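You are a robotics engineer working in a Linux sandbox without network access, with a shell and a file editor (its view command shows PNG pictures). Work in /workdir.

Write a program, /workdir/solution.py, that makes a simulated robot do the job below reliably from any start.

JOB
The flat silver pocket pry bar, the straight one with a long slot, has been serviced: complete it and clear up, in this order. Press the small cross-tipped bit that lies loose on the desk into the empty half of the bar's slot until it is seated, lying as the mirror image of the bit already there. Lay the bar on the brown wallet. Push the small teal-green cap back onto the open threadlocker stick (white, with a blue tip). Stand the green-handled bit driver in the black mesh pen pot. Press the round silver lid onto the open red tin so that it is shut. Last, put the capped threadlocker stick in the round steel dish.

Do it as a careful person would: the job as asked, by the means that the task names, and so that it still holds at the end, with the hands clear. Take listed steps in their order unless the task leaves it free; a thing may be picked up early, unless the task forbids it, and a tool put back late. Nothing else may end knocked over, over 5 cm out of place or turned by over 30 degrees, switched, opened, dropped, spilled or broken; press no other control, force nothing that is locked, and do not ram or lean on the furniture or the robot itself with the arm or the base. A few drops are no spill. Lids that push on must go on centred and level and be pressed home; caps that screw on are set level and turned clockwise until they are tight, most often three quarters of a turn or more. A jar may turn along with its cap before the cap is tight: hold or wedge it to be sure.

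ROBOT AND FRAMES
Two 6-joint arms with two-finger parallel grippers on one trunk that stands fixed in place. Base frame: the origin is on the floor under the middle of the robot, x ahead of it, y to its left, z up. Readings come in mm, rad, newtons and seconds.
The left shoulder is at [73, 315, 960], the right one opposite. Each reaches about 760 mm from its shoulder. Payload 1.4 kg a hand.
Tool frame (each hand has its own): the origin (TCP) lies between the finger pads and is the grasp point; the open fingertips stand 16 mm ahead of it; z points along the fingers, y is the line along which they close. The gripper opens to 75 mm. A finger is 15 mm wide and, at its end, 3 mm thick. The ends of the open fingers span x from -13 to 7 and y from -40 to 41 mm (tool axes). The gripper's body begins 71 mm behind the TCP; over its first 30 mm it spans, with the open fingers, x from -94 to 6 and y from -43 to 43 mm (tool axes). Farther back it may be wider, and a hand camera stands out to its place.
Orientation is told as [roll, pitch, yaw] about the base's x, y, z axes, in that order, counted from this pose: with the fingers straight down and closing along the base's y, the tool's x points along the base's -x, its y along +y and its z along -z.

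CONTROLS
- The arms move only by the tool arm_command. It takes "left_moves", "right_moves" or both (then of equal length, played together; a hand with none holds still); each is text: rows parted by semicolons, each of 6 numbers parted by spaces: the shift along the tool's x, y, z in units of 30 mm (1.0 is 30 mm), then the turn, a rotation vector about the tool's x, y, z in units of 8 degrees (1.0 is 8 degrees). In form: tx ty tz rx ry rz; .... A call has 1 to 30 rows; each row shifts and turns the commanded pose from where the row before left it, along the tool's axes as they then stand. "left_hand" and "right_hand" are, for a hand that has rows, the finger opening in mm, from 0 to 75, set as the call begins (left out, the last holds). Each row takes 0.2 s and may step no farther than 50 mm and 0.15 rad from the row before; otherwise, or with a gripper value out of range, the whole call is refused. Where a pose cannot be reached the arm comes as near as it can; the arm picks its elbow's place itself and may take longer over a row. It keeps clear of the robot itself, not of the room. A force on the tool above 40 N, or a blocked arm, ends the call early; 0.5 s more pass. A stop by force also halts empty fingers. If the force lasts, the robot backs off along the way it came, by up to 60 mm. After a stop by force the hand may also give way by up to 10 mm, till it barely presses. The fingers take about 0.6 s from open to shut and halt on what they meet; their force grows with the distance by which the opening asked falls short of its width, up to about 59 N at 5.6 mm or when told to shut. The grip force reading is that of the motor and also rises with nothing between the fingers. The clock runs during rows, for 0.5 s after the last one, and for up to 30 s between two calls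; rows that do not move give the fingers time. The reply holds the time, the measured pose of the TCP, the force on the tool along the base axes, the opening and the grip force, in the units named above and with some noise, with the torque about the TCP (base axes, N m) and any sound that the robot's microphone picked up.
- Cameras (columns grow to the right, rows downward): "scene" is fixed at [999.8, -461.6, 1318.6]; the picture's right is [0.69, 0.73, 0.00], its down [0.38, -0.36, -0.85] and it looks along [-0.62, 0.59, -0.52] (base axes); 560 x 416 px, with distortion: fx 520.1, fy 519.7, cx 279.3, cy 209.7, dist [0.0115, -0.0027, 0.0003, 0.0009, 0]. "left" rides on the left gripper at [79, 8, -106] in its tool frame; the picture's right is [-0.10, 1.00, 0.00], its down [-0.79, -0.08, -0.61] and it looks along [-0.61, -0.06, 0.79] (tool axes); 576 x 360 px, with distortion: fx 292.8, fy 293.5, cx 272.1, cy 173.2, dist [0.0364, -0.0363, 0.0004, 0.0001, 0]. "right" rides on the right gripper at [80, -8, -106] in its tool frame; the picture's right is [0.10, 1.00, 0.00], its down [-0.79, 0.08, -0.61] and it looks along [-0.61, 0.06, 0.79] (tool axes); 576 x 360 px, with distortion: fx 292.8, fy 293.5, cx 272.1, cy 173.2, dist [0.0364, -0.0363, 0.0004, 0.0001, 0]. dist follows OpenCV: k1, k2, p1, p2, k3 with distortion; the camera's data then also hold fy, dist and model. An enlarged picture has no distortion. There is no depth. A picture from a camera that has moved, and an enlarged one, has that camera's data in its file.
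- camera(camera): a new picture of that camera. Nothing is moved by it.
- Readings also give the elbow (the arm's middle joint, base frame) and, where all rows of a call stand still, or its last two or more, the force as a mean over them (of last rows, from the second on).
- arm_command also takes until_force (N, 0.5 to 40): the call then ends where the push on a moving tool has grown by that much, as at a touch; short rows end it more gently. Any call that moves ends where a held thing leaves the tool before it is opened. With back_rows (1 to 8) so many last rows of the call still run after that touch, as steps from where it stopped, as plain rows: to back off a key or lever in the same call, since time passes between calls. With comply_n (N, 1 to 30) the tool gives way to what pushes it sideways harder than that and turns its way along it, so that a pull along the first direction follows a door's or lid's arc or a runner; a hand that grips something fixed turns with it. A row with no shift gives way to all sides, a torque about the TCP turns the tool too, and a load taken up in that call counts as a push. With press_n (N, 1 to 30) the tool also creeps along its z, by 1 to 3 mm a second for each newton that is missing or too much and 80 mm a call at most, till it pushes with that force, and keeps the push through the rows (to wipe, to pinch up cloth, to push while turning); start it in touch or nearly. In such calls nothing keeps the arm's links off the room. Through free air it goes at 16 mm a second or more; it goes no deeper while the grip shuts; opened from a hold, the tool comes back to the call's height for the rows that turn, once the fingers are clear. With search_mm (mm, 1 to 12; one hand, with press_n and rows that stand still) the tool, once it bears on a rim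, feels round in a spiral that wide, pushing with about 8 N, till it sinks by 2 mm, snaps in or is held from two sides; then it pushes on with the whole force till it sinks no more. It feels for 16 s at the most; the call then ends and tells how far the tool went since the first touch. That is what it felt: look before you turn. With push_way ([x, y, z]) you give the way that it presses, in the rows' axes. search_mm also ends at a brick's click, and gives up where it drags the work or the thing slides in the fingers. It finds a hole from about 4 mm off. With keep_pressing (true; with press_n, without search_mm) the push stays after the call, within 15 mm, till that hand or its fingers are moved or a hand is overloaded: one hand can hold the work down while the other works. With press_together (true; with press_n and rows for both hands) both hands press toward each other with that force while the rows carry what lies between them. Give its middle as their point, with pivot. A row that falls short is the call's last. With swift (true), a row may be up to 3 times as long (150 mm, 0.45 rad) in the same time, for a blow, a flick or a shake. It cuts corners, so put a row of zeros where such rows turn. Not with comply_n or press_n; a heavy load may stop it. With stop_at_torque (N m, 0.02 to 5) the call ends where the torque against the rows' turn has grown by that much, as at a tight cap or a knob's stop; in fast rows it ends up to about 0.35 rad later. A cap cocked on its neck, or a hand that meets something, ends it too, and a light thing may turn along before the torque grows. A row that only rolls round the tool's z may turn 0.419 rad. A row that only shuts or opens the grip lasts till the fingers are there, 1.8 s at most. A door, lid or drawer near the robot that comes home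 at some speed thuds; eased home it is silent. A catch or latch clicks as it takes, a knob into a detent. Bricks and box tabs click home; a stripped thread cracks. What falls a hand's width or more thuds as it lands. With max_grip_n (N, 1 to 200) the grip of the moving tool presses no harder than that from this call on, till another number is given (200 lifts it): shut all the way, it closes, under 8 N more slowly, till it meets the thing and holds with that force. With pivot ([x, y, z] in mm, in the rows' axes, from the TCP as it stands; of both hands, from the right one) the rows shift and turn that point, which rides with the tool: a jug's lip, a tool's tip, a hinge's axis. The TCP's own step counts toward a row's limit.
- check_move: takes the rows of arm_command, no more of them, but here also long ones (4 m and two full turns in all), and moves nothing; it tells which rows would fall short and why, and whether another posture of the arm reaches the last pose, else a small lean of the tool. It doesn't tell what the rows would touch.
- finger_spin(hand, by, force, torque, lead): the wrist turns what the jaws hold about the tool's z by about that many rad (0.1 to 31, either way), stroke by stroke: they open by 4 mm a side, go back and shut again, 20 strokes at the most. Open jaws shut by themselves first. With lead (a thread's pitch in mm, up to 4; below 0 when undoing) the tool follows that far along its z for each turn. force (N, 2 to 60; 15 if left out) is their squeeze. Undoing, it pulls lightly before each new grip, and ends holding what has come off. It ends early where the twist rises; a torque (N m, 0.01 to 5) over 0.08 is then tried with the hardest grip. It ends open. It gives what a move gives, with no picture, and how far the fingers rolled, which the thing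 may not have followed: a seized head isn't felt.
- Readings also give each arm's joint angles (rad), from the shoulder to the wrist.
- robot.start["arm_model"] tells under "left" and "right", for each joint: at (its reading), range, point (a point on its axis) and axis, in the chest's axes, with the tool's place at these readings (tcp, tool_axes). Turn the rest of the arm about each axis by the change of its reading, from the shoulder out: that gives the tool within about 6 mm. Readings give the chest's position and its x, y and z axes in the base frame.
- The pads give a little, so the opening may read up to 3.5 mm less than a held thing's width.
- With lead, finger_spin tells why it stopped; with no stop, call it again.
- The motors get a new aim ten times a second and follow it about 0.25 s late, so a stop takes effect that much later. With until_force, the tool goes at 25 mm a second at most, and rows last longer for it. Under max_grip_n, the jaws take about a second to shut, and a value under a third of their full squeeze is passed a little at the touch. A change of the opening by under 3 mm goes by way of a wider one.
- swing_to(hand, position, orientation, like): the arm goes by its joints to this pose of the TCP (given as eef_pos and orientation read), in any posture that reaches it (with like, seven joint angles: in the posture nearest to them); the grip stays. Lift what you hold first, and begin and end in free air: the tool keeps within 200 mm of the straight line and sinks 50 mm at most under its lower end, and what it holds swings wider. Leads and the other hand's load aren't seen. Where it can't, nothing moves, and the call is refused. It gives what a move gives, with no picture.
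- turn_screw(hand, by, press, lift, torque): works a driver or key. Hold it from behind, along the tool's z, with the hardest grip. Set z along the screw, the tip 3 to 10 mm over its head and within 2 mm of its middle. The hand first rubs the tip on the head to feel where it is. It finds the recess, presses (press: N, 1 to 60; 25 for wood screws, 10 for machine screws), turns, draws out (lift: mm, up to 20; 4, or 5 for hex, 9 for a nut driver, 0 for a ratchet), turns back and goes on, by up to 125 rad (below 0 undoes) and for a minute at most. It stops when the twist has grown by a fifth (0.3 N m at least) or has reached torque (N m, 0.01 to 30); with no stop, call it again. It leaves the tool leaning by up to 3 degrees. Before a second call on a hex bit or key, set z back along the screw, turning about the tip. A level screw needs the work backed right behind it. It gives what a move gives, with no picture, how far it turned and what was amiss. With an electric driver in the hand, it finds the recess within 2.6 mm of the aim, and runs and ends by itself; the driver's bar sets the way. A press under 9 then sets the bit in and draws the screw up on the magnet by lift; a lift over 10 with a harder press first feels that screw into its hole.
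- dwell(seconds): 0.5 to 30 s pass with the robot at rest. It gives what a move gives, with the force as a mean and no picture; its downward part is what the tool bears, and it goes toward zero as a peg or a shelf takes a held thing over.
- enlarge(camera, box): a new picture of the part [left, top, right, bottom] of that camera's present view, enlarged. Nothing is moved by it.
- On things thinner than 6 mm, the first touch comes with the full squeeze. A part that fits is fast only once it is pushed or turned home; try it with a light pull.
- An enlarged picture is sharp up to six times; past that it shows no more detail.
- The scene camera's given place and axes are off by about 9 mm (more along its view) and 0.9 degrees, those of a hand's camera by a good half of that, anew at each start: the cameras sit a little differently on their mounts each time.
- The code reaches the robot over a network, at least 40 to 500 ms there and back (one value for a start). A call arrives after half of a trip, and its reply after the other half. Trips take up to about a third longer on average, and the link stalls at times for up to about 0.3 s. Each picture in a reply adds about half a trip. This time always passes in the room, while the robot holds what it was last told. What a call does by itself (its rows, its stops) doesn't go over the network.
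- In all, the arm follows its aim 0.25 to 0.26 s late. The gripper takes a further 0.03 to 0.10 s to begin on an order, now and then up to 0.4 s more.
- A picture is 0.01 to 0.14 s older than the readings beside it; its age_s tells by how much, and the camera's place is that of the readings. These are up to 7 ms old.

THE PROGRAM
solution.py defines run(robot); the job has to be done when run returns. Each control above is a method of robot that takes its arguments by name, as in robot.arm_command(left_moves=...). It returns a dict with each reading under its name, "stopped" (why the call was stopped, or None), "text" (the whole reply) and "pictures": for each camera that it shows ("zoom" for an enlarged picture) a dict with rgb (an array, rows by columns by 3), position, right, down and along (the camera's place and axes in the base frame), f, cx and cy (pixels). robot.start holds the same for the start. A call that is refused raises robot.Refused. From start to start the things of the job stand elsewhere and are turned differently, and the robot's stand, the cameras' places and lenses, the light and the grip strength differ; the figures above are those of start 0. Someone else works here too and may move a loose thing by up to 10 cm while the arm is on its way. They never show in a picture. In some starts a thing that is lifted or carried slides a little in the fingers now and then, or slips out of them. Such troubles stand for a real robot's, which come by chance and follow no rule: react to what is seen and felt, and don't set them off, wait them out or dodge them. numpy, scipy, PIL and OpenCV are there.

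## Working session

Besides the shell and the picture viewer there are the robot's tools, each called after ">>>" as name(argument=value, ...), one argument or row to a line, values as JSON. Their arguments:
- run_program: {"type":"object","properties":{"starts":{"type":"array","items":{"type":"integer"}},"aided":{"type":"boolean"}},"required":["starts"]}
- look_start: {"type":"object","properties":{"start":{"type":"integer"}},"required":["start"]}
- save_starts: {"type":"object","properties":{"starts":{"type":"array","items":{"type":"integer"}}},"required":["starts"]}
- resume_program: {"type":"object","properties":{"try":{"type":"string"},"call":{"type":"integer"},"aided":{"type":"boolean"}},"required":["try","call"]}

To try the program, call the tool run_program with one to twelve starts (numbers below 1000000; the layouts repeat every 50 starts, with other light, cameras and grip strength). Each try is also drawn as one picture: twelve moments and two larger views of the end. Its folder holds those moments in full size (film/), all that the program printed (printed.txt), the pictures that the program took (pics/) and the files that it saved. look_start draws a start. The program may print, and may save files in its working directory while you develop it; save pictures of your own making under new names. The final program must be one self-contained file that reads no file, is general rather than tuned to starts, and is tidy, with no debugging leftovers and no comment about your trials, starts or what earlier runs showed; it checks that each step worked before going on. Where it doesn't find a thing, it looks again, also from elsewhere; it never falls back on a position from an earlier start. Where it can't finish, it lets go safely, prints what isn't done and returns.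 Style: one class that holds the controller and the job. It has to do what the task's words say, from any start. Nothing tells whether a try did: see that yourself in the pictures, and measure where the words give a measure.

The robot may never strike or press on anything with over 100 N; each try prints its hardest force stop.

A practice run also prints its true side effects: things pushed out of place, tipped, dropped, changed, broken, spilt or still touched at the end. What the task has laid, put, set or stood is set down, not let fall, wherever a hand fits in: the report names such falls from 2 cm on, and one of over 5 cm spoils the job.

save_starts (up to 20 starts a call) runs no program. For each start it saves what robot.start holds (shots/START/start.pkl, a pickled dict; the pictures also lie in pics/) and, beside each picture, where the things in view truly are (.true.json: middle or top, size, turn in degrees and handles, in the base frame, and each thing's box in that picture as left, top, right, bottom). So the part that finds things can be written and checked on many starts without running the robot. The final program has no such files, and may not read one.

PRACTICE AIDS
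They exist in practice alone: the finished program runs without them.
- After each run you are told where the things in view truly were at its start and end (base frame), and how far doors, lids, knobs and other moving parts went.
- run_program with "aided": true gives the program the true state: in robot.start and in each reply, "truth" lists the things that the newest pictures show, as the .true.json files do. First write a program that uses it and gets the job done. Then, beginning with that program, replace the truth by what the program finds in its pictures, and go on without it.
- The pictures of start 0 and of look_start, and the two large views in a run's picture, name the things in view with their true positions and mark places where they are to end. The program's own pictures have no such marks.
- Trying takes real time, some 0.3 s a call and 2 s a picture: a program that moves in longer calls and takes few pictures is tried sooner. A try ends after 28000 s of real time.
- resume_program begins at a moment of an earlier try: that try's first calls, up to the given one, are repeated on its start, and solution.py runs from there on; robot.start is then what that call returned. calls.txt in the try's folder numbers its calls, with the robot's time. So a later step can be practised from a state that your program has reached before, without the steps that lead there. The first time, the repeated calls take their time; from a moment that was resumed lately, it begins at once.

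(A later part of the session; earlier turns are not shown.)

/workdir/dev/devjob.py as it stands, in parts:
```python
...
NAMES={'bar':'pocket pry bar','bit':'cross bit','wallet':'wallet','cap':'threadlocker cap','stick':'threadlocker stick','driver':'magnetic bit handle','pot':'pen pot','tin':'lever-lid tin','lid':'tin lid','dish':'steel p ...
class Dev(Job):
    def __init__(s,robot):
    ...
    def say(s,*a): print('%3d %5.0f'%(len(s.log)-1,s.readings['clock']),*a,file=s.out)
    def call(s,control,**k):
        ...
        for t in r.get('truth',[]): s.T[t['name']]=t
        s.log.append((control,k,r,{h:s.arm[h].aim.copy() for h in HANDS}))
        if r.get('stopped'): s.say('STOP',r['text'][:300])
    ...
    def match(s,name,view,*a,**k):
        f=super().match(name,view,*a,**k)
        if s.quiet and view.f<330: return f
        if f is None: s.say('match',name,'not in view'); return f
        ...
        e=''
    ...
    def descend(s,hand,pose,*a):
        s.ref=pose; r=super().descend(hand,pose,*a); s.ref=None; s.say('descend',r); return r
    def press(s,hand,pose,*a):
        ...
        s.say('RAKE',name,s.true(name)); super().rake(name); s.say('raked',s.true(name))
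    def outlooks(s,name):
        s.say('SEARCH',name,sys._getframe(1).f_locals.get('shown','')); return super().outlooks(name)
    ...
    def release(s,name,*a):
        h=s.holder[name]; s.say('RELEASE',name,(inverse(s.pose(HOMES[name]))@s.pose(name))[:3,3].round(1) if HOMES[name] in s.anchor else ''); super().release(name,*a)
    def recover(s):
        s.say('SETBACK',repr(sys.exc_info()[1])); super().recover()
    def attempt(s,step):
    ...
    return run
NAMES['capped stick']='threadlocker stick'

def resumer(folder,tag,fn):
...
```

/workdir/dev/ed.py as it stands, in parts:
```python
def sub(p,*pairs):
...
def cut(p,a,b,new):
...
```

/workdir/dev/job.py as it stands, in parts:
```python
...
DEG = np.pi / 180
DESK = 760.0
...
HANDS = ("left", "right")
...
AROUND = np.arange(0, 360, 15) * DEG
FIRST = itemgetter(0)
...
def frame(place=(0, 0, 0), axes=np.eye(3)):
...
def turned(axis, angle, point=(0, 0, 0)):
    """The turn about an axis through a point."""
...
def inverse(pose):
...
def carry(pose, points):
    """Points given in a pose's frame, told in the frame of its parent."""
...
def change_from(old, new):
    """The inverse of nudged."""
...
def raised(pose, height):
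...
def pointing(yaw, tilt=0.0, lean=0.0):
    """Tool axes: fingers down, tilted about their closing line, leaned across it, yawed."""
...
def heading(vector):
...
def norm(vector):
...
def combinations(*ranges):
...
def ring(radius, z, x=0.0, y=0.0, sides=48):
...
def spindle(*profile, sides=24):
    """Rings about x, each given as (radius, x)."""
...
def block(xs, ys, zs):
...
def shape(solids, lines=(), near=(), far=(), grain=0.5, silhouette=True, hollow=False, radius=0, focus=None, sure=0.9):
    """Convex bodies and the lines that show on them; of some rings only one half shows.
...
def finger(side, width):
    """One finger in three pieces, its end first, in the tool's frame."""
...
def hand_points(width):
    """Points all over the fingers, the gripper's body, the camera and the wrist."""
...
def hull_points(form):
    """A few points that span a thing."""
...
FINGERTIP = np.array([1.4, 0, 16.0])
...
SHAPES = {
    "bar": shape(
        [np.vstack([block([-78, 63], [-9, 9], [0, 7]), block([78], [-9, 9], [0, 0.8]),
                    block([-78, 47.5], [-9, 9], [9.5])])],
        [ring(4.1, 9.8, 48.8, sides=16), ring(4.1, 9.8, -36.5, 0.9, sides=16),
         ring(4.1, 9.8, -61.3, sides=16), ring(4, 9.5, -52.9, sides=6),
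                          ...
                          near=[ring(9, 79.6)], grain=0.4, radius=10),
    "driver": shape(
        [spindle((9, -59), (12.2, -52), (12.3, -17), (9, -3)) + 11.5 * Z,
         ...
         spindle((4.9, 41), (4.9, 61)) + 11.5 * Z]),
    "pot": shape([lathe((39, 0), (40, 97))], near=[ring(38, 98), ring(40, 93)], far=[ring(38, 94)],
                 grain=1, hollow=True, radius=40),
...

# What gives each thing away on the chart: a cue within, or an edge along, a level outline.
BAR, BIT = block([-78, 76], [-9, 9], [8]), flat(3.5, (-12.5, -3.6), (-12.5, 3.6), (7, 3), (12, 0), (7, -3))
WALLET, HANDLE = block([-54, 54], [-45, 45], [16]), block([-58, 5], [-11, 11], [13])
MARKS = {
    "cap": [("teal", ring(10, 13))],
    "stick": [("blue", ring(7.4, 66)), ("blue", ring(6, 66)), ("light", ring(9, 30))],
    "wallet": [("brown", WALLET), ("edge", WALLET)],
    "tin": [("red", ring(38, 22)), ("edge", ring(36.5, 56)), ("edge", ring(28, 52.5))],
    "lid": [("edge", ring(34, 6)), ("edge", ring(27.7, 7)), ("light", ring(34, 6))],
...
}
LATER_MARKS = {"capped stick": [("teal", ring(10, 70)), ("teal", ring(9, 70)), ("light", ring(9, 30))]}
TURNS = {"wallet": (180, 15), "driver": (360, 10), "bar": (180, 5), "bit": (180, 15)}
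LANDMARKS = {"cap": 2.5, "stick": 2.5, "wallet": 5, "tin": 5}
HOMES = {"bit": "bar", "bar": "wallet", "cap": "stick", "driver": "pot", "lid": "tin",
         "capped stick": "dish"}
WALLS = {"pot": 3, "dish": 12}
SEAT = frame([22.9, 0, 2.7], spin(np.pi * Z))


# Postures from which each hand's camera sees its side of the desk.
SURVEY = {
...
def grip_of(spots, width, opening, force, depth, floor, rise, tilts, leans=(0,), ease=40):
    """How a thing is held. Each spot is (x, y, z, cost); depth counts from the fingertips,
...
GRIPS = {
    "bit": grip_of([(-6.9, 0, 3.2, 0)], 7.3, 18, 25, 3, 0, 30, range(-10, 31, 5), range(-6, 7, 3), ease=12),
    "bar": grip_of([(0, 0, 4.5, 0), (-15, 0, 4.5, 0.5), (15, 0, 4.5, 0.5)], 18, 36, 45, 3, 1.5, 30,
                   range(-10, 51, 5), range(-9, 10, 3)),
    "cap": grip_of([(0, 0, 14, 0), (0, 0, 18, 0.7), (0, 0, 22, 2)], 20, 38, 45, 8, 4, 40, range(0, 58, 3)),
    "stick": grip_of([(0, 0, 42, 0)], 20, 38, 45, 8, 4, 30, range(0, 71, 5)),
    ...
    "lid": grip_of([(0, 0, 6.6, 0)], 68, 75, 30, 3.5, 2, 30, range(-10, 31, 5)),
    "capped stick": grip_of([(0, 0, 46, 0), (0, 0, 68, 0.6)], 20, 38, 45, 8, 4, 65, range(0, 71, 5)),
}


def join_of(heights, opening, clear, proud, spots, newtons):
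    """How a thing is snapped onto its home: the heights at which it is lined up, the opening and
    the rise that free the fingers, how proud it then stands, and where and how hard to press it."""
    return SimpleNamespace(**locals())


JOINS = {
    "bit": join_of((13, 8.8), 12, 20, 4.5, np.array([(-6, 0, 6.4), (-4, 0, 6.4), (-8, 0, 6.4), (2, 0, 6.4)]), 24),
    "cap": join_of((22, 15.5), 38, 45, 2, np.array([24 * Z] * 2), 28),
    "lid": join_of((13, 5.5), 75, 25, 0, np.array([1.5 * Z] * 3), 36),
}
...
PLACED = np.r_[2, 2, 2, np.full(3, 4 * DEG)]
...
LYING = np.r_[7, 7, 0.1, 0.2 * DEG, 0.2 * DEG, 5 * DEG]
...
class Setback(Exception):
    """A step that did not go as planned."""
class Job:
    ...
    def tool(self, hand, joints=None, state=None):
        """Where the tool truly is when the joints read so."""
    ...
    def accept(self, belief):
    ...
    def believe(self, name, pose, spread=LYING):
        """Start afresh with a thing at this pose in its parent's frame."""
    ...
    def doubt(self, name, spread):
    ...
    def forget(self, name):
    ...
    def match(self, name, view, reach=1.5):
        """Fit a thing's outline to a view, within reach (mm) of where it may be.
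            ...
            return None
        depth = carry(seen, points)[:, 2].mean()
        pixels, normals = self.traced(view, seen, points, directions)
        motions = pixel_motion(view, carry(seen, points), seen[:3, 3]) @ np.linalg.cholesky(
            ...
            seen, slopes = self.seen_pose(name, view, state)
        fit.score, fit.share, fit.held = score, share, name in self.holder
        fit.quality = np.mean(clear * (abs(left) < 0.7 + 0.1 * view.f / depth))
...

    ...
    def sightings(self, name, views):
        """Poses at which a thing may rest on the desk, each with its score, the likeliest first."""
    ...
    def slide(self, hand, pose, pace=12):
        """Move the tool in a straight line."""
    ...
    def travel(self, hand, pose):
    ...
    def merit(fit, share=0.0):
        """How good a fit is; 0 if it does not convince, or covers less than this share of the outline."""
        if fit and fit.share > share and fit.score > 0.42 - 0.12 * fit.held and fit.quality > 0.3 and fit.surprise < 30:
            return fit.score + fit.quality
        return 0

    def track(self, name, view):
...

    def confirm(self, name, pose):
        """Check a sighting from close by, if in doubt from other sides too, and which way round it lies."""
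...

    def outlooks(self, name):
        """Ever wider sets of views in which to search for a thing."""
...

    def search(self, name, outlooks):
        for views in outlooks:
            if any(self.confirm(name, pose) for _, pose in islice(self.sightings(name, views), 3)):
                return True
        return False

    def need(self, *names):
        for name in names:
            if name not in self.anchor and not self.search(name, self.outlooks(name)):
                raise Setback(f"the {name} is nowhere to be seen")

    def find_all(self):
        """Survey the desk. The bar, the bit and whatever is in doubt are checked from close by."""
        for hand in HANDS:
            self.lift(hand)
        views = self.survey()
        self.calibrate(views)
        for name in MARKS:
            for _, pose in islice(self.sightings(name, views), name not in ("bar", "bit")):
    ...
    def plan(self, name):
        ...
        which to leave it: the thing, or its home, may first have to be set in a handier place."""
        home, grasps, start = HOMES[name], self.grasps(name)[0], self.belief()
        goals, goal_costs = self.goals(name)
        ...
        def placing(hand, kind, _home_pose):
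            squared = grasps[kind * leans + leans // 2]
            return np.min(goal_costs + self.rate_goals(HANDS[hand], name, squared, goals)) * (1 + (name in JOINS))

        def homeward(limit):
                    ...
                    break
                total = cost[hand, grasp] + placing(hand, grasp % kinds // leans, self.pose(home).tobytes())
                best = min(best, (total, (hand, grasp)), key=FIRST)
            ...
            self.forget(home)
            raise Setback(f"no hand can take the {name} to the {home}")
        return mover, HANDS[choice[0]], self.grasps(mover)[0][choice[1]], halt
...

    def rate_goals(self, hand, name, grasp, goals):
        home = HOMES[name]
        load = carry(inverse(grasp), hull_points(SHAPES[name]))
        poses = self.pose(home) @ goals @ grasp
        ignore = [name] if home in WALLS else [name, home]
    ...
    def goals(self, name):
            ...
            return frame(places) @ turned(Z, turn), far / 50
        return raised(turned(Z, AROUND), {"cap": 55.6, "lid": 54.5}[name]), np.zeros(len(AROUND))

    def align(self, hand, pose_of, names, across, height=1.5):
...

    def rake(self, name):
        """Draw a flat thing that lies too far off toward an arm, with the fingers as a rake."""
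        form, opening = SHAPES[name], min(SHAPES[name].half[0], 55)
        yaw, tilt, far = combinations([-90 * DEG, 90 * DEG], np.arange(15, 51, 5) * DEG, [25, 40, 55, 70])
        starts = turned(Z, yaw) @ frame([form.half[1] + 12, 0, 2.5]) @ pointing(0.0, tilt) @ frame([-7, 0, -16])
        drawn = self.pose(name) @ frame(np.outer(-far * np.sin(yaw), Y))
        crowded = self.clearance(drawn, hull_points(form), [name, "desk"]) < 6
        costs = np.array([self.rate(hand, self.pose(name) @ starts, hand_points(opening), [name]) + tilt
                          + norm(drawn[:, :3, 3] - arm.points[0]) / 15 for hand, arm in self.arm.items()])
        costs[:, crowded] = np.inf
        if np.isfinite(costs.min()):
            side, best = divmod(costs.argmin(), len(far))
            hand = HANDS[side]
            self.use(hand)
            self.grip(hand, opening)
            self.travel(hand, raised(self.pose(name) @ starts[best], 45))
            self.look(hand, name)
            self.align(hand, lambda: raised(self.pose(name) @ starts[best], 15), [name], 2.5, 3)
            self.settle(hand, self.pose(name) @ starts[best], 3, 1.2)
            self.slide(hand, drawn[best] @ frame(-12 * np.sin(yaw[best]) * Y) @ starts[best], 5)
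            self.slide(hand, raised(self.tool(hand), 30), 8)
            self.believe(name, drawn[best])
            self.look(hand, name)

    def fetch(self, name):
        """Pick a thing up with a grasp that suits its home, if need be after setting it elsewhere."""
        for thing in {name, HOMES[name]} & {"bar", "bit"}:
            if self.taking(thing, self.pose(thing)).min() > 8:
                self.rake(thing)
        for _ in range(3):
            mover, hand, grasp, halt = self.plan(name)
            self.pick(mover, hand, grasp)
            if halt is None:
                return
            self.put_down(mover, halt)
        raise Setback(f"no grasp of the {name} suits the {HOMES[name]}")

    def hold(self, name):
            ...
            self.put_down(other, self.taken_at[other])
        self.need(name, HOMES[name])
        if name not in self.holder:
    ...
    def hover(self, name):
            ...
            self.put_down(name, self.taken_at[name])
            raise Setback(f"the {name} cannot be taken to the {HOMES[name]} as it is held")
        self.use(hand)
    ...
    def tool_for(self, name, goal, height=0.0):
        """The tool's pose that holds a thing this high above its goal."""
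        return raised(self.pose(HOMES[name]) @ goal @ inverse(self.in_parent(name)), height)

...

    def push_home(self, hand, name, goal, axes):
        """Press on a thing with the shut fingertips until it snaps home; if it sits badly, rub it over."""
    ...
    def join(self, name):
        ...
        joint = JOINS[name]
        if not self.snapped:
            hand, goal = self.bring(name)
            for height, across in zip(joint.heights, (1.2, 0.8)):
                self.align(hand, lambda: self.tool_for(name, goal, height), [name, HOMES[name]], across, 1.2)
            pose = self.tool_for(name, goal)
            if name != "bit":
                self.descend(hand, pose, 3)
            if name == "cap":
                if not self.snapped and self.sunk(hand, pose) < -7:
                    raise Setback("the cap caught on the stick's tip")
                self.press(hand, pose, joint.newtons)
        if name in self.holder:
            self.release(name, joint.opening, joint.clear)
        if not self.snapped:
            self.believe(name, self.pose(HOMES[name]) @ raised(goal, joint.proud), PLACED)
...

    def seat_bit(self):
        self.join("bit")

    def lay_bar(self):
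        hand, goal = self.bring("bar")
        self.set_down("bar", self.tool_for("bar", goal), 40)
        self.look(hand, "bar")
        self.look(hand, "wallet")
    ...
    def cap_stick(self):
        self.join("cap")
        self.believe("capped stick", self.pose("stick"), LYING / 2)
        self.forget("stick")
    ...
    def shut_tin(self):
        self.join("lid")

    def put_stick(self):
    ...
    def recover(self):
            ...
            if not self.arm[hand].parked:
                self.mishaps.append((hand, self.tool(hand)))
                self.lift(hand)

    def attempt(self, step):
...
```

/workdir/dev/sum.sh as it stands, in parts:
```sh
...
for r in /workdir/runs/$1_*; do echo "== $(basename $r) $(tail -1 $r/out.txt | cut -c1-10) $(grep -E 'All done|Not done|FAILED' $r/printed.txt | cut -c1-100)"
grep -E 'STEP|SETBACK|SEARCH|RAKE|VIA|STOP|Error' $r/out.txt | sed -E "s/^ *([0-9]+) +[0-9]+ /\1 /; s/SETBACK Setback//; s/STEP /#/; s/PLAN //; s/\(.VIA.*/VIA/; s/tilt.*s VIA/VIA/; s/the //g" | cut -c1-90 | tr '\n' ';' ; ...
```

View /workdir/view/m.png

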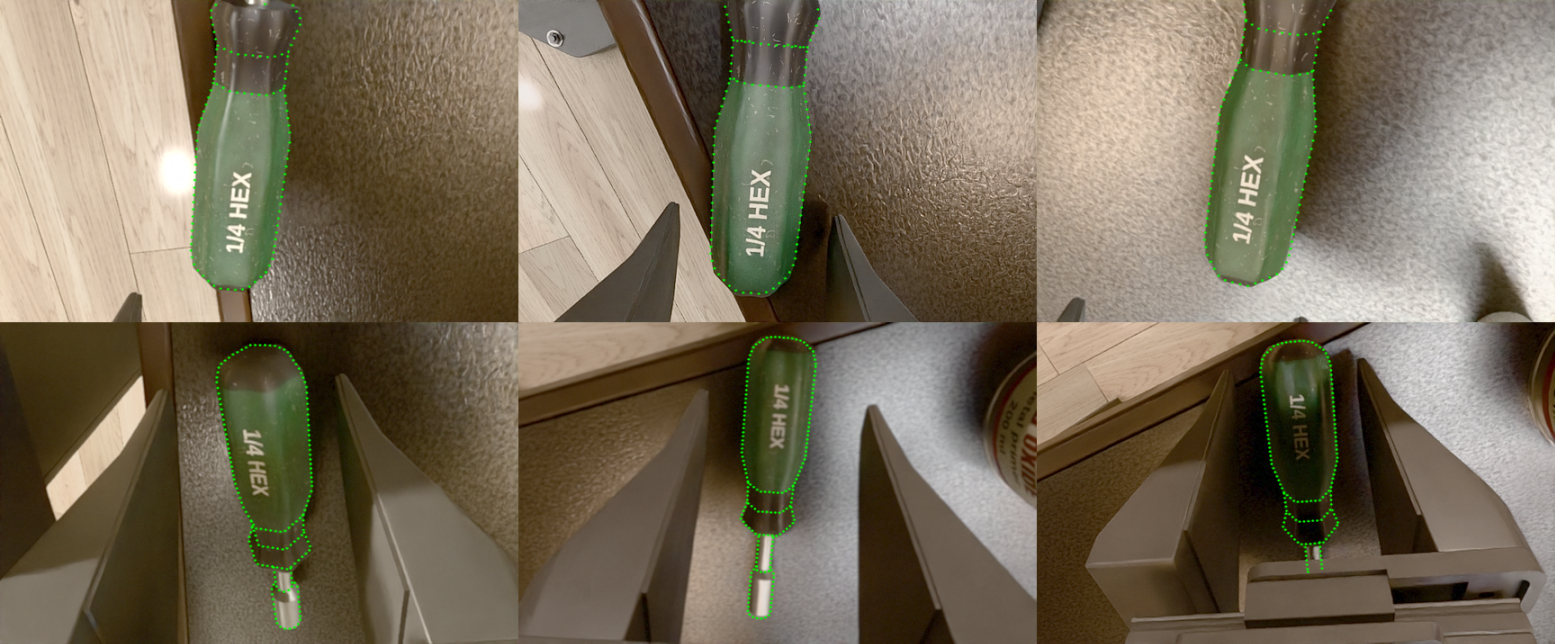

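```bash
cd /workdir/dev; python - <<'E'
from ed import *
cut('20_shapes.py','    "driver": shape(','    "pot": shape','''    "driver": shape([piece + 11.3 * Z for piece in (
        spindle((6.9, -61), (11.2, -57.6), (12.85, -52.7), (12.85, -14.7), (9.35, -2.1), sides=6),
        spindle((9.2, -2.1), (9.2, 14), sides=6), spindle((8, 3.2), (11.4, 14), (8.9, 17.2), sides=6),
        spindle((3.1, 14), (3.1, 45)), spindle((2.5, 36.6), (5, 40.7), (5, 59.7)))]),
''')
sub('20_shapes.py',('''
# What gives each''','''
# Things that may fall over: the name of each when it lies, and how it is then turned, foot toward x.
FALLEN = {name: "fallen " + name for name in ("cap", "stick", "capped stick")}
TOPPLED = {lying: frame([SHAPES[name].top / 2, 0, 10]) @ turned(Y, -np.pi / 2) for name, lying in FALLEN.items()}
SHAPES |= {lying: shape([carry(TOPPLED[lying], body.points) for body in SHAPES[name].solids])
           for name, lying in FALLEN.items()}

# What gives each'''),
('''LATER_MARKS = {"capped stick": [("teal", ring(10, 70)), ("teal", ring(9, 70)), ("light", ring(9, 30))]}
TURNS = {"wallet": (180, 15), "driver": (360, 10), "bar": (180, 5), "bit": (180, 15)}
''','''LATER_MARKS = {
    "capped stick": [("teal", ring(10, 70)), ("teal", ring(9, 70)), ("light", ring(9, 30))],
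    "fallen stick": [(cue, block(xs, [-half, half], [12])) for cue, xs, half in (
        ("blue", [-34, -27], 7), ("light", [-26, 34], 10), ("edge", [-34, 34], 10))],
    "fallen capped stick": [(cue, block(xs, [-10, 10], [12])) for cue, xs in (
        ("teal", [-40, -16]), ("light", [-16, 40]), ("edge", [-40, 40]))],
}
TURNS = {"wallet": (180, 15), "driver": (360, 10), "bar": (180, 5), "bit": (180, 15),
         "fallen stick": (360, 10), "fallen capped stick": (360, 10)}
'''),
('''    "capped stick": grip_of([(0, 0, 46, 0), (0, 0, 68, 0.6)], 20, 38, 45, 8, 4, 65, range(0, 71, 5)),
}
''','''    "capped stick": grip_of([(0, 0, 46, 0), (0, 0, 68, 0.6)], 20, 38, 45, 8, 4, 65, range(0, 71, 5)),
}
GRIPS |= {FALLEN[name]: grip_of([(x, 0, 10, 0)], 20, 38, 45, 7, 2, 35, range(-35, 51, 5), (-8, 0, 8))
          for name, x in (("cap", -4), ("stick", -12), ("capped stick", -28))}
'''))
cut('20_shapes.py','\n\ndef join_of(',None,'''
# Where to press on a thing that does not snap home at once.
PRESS_SPOTS = {"bit": [(-6, 0, 6.4), (-4, 0, 6.4), (-8, 0, 6.4), (2, 0, 6.4)], "cap": [(0, 0, 24)] * 2}
SNAPPING = ("bit", "cap", "lid")
''')
sub('40_see.py',("fit.score, fit.share, fit.held = score, share, name in self.holder","fit.score, fit.share, fit.expected = score, share, name in self.holder or reach * depth / view.f < 4"),
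 ("        depth = carry(seen, points)[:, 2].mean()\n","        depth = carry(seen, points)[:, 2].mean()\n"))
sub('60_look.py',('''        if fit and fit.share > share and fit.score > 0.42 - 0.12 * fit.held and fit.quality > 0.3 and fit.surprise < 30:
            return fit.score + fit.quality
        return 0
''','''        if not fit or fit.share < share or fit.surprise > 30:
            return 0
        return (fit.score + fit.quality) * (fit.score > (0.3 if fit.expected else 0.42) and fit.quality > 0.3)
'''))
cut('60_look.py','    def confirm(','    def outlooks(','''    def choose(self, view, guesses, spread, least):
        """Fit each guess, a name and a pose, to a view; take the best if it has more than the least merit."""
        fits = []
        for name, pose in guesses:
            self.believe(name, pose, spread)
            fits.append(self.match(name, view))
            del self.anchor[name]
        merit, fit = max(((self.merit(fit, 0.4), fit) for fit in fits), key=FIRST)
        if merit > least:
            self.accept(fit)
        return merit

    def confirm(self, name, pose):
        """Check a sighting from close by, if in doubt from other sides too, and which way it lies."""
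        guesses = [(name, pose @ turned(Z, turn)) for turn in (0, np.pi)[:1 + (name in ("bar", "bit", "driver"))]]
        if name == "cap":
            guesses += [(FALLEN[name], pose @ turned(Z, turn)) for turn in AROUND]
        for aside in (0.0, 0.9, -0.9):
            hand = self.overlook(pose[:3, 3], aside)
            self.believe(name, pose)
            merit = self.choose(self.picture(hand, name, whole=True), guesses, LYING, SHAPES[name].sure)
            if merit > SHAPES[name].sure or not merit:
                break
        return merit > SHAPES[name].sure

''')
cut('60_look.py','    def search(','    def find_all(','''    def search(self, name, outlooks):
        """Find a thing, upright or fallen over, in one of these sets of views."""
        kinds = {name, FALLEN.get(name)} & set(MARKS | LATER_MARKS)
        for views in outlooks:
            found = [(score, kind, pose) for kind in kinds for score, pose in islice(self.sightings(kind, views), 3)]
            if any(self.confirm(kind, pose) for _, kind, pose in sorted(found, key=FIRST, reverse=True)[:4]):
                return True
        return False

    def need(self, *names):
        """Know where these things are, and have them upright."""
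        for name in filter(None, names):
            if not ({name, FALLEN.get(name)} & set(self.anchor) or self.search(name, self.outlooks(name))):
                raise Setback(f"the {name} is nowhere to be seen")
            if FALLEN.get(name) in self.anchor:
                self.stand_up(name)

''')
sub('70_handle.py',
("home, grasps, start = HOMES[name], self","home, grasps, start = HOMES.get(name), self"),
("(1 + (name in JOINS))","(1 + (name in SNAPPING))"),
("self.pose(home).tobytes())","self.home(name).tobytes())"),
('raise Setback(f"no hand can take the {name} to the {home}")','raise Setback(f"no hand can take the {name} where it belongs")'),
('''    def rate_goals(self, hand, name, grasp, goals):
        home = HOMES[name]
''','''    def home(self, name):
        """The pose of a thing's home; a fallen thing is stood up where it lies."""
        if name in HOMES:
            return self.pose(HOMES[name])
        return frame((self.taken_at[name] if name in self.holder else self.pose(name))[:3, 3])

    def rate_goals(self, hand, name, grasp, goals):
        home = HOMES.get(name)
'''),
("poses = self.pose(home) @ goals @ grasp","poses = self.home(name) @ goals @ grasp"),
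('''        return raised(turned(Z, AROUND), {"cap": 55.6, "lid": 54.5}[name]), np.zeros(len(AROUND))
''','''        resting = (TOPPLED | {"cap": frame(-55.6 * Z), "lid": frame(-54.5 * Z)})[name]
        return turned(Z, AROUND) @ inverse(resting), np.zeros(len(AROUND))
'''),
('{name, HOMES[name]} & {"bar", "bit"}','{name, HOMES.get(name)} & {"bar", "bit", "cap"}'),
('f"no grasp of the {name} suits the {HOMES[name]}"','f"no grasp of the {name} is of use"'),
("self.need(name, HOMES[name])","self.need(name, HOMES.get(name))"),
('f"the {name} cannot be taken to the {HOMES[name]} as it is held"','f"the {name} cannot be taken further as it is held"'),
("return raised(self.pose(HOMES[name]) @ goal @","return raised(self.home(name) @ goal @"),
)
cut('70_handle.py','    def rake(','    def fetch(','''    def rake(self, name):
        """Draw a thing that lies too far off toward the arms, with the edges of the fingers.

        They come down behind a flat thing; beside a round one they are laid low, which reaches farther.
        """
        form, steep = SHAPES[name], np.arange(15, 51, 5) * DEG
        opening = 0 if form.radius else min(form.half[0], 55)
        ways = (AROUND, [0], np.array([-62, -52, 52, 62]) * DEG) if form.radius else (AROUND[[6, 18]], steep, [0])
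        yaw, tilt, lean, far = combinations(*ways, [25, 40, 55, 70])
        behind = frame([form.half[1] + 12, 0, 2.5 + 6 * abs(lean[0])])
        starts = turned(Z, yaw) @ behind @ pointing(0.0, tilt, lean) @ frame([-7, 0, -16 + 7 * bool(form.radius)])
        pulls = -np.c_[np.cos(yaw), np.sin(yaw), 0 * yaw]
        drawn = self.pose(name) @ frame(far[:, None] * pulls)
        ends = drawn @ frame(12 * pulls) @ starts
        costs = np.array([sum(self.rate(hand, poses, hand_points(opening), [name])
                              for poses in (self.pose(name) @ starts, ends)) / 2 for hand in HANDS])
        costs += tilt + np.minimum(*(norm(drawn[:, :3, 3] - arm.points[0]) for arm in self.arm.values())) / 15
        costs[:, self.clearance(drawn, hull_points(form), [name, "desk"]) < 6] = np.inf
        if np.isfinite(costs.min()):
            side, best = divmod(costs.argmin(), len(far))
            hand, stroke = HANDS[side], inverse(self.pose(name)) @ ends[best]
            self.use(hand)
            self.grip(hand, opening)
            self.travel(hand, raised(self.pose(name) @ starts[best], form.top + 35))
            self.look(hand, name)
            self.align(hand, lambda: raised(self.pose(name) @ starts[best], 15), [name], 2.5, 3)
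            self.settle(hand, self.pose(name) @ starts[best], 3, 1.2)
            self.slide(hand, self.pose(name) @ stroke, 5)
            self.slide(hand, raised(self.pose(name) @ frame(-6 * pulls[best]) @ stroke, 30), 8)
            self.believe(name, drawn[best])
            self.look(hand, name)

''')
cut('70_handle.py','    def push_home(',None,'''    def stand_up(self, name):
        lying = FALLEN[name]
        hand, goal = self.hold(lying), self.hover(lying)
        place = self.home(lying)
        self.set_down(lying, self.tool_for(lying, goal), SHAPES[name].top + 10)
        self.forget(lying)
        self.believe(name, place)
        self.look(hand, name)

    def offset(self, name):
        """Where a thing is, seen from its home."""
        return (inverse(self.home(name)) @ self.pose(name))[:3, 3]

    # ------------------------------------------------------------ joining

    def line_up(self, name, *heights):
        """Bring a thing close above its home, in two stages; gives the hand and the goal."""
        hand, goal = self.bring(name)
        for height, across in zip(heights, (1.2, 0.8)):
            self.align(hand, lambda: self.tool_for(name, goal, height), [name, HOMES[name]], across, 1.2)
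        return hand, goal

    def push_home(self, hand, name, goal, proud):
        """Press on a thing that stands proud of its goal until it snaps home; if it sits badly, rub it over."""
        axes = self.tool(hand)[:3, :3]
        self.believe(name, self.home(name) @ raised(goal, proud), PLACED)
        for count, spot in enumerate(np.array(PRESS_SPOTS[name])):
            if count or name != "bit":
                self.grip(hand, 40)
                self.look(hand, HOMES[name])
                self.measure(hand, name)
            pose, seat = (frame(carry(where, spot)[0] - axes @ FINGERTIP, axes)
                          for where in (self.pose(name), self.home(name) @ goal))
            self.touch(hand, pose)
            if not self.snapped and norm((seat - pose)[:2, 3]) > 1.5:
                seat[2, 3] = self.tool(hand)[2, 3] - 1
                self.settle(hand, seat, 0.9, 3)
            self.press(hand, seat, 24)
            self.slide(hand, raised(self.tool(hand), 25), 8)
            if self.snapped:
                return
            self.doubt(name, PLACED)
        raise Setback(f"the {name} did not snap home")

    def touch(self, hand, pose):
        """Come down on something with the shut fingertips; whether they met it."""
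        self.grip(hand, 0)
        self.travel(hand, raised(pose, 12))
        self.settle(hand, raised(pose, 4), 0.9)
        return self.descend(hand, pose, 8)

    def over_tin(self, spot, yaws):
        """Bring the better hand steeply above a spot on the tin and measure the tin.

        Gives the hand, and the pose in the tin's frame that puts the fingertips on the spot.
        """
        yaw, tilt = combinations(yaws, np.arange(0, 41, 5) * DEG)
        poses = frame(spot + np.outer(5.6 * np.sin(tilt), Z)) @ pointing(yaw, tilt) @ frame(-FINGERTIP)
        costs = np.array([self.rate(hand, self.pose("tin") @ poses, hand_points(0), ["tin", "lid"], 30) + 6 * tilt
                          + norm(change_from(self.tool(hand), self.pose("tin") @ poses)[:, 3:]) + arm.parked
                          for hand, arm in self.arm.items()])
        if np.isinf(costs.min()):
            raise Setback("no hand reaches the tin")
        side, best = divmod(costs.argmin(), len(poses))
        hand = HANDS[side]
        self.use(hand)
        self.grip(hand, 75)
        self.travel(hand, raised(self.pose("tin") @ poses[best], 30))
        self.look(hand, "tin")
        return hand, poses[best]

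    def measure_lid(self, hand):
        """A lid that lies off the middle is cocked, and its edge is easily taken for the tin's rim."""
        spots = [(0, 0), *((far, way) for far in (3, 6, 11) for way in AROUND[::3])]
        guesses = [("lid", self.pose("tin") @ turned(Z, way) @ frame([far, 0, 54.5]) @ turned(-Y, min(far, 6) * 0.025))
                   for far, way in spots]
        self.believe(*guesses[0], PLACED)
        if self.choose(self.picture(hand, "lid"), guesses, PLACED * [0.6, 0.6, 0.3, 0.6, 0.6, 0.1], 1.1) <= 1.1:
            raise Setback("the lid does not lie on the tin")

    def centre_lid(self):
        """Push a cocked lid to the middle of the tin, by its high edge, with the flat of a finger."""
        miss = self.offset("lid") * [1, 1, 0]
        way = miss / norm(miss)
        hand, pose = self.over_tin(38 * way + 59.5 * Z, heading(way) + AROUND[[6, 18]])
        start = frame(miss + 5 * way) @ pose
        self.grip(hand, 0)
        self.slide(hand, raised(self.pose("tin") @ start, 12))
        self.settle(hand, self.pose("tin") @ start, 2, 1)
        self.slide(hand, self.pose("tin") @ pose, 3)
        self.settle(hand, self.pose("tin") @ pose, 1, 1.5)
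        self.slide(hand, raised(self.pose("tin") @ start, 25), 8)

    def press_lid(self):
        """Press the lid that lies on the tin until it snaps in; a cocked one is first set right."""
        allowed = 1.8
        for _ in range(6):
            self.need("tin")
            hand, pose = self.over_tin(56 * Z, AROUND)
            self.measure_lid(hand)
            if norm(self.offset("lid")[:2]) > allowed:
                self.centre_lid()
                allowed = 1.8
                continue
            if not self.touch(hand, self.pose("tin") @ pose):
                self.forget("lid")
                raise Setback("the lid does not lie on the tin")
            self.press(hand, self.pose("tin") @ pose, 36)
            self.slide(hand, raised(self.tool(hand), 25), 8)
            if self.snapped:
                return
            allowed = 0
        raise Setback("the lid did not snap home")
''')
sub('80_job.py',('''    def seat_bit(self):
        self.join("bit")
''','''    def seat_bit(self):
        if not self.snapped:
            hand, goal = self.line_up("bit", 13, 8.8)
            self.release("bit", 12, 20)
            self.push_home(hand, "bit", goal, 4.5)
        self.forget("bit")
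'''),('''        self.join("cap")
''','''        if not self.snapped:
            hand, goal = self.line_up("cap", 22, 15.5)
            pose = self.tool_for("cap", goal)
            self.descend(hand, pose, 3)
            if self.sunk(hand, pose) > -8.5:
                self.press(hand, pose, 24)
            if not self.snapped and self.sunk(hand, pose) < -4:
                raise Setback("the cap caught on the stick's tip")
        if "cap" in self.holder:
            self.release("cap", 38, 45)
        if not self.snapped:
            self.push_home(hand, "cap", goal, 2)
        self.forget("cap")
'''),('''        self.join("lid")
''','''        if not self.snapped:
            if "lid" in self.holder or "lid" not in self.anchor or self.pose("lid")[2, 3] < DESK + 30:
                self.line_up("lid", 12, 4.5)
                self.release("lid", 75, 25)
            self.press_lid()
        self.forget("lid")
'''),('''                self.mishaps.append((hand, self.tool(hand)))
''','''                self.mishaps.append((hand, self.tool(hand)))
                self.slide(hand, raised(self.tool(hand), 20), 8)
'''))
sub('/workdir/dev/devjob.py',("if HOMES[name] in s.anchor else ''","if HOMES.get(name) in s.anchor else ''"),
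 ("NAMES['capped stick']='threadlocker stick'","NAMES['capped stick']='threadlocker stick'\nfor _k,_v in FALLEN.items(): NAMES[_v]=NAMES[_k]"),
 ("        s.ref=pose; r=super().descend(hand,pose,*a); s.ref=None;","        s.ref=pose; r=super().descend(hand,pose,*a); s.ref=None;"),
 ("        s.say('SETBACK',","        s.ref=None; s.say('SETBACK',"),
 ("    def outlooks(s,name):","""    def choose(s,view,guesses,*a):
        s.mute=len(guesses)>2; m=super().choose(view,guesses,*a); s.mute=False
        n=[g[0] for g in guesses if g[0] in s.anchor][:1]
        if len(guesses)>2:
            s.say('CHOOSE',n,'%.2f'%m)
            if n: s.match(n[0],view)
        return m
    mute=False
    def centre_lid(s):
        s.say('CENTRE',s.offset('lid')); super().centre_lid()
    def stand_up(s,name):
        s.say('STANDUP',name); super().stand_up(name)
    def outlooks(s,name):"""),
 ("        if s.quiet and view.f<330: return f","        if s.mute or s.quiet and view.f<330: return f"),
 ("        s.log.append((control,k,r,","        r2=dict(r)\n        if r.get('pictures'): r2['pictures']={c:p|{'rgb':Packed(p['rgb'])} for c,p in r['pictures'].items()}\n        s.log.append((control,k,r2,"),
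 ("class Dev(Job):","""class Packed:
    def __init__(s,rgb): s.data=cv2.imencode('.png',rgb)[1]
    def __reduce__(s): return (cv2.imdecode,(s.data,1))
class Dev(Job):"""))
E
sed -i 's/STEP|SETBACK|SEARCH|RAKE|VIA|STOP|Error/STEP|SETBACK|SEARCH|RAKE|VIA|STOP|Error|CENTRE|STANDUP/' sum.sh
python build.py; python -c "
import pickle,cv2,numpy as np
print(pickle.loads(pickle.dumps((cv2.imdecode,))))"; python -m pyflakes job.py 2>/dev/null; python t8.py 34 2>&1 | tail -3
```

```text
(<built-in function imdecode>,)
34 bit:l 25 bar:l 30 cap:r 54 dri:r 10 lid:l 20 cap:l 55 23.0s
```

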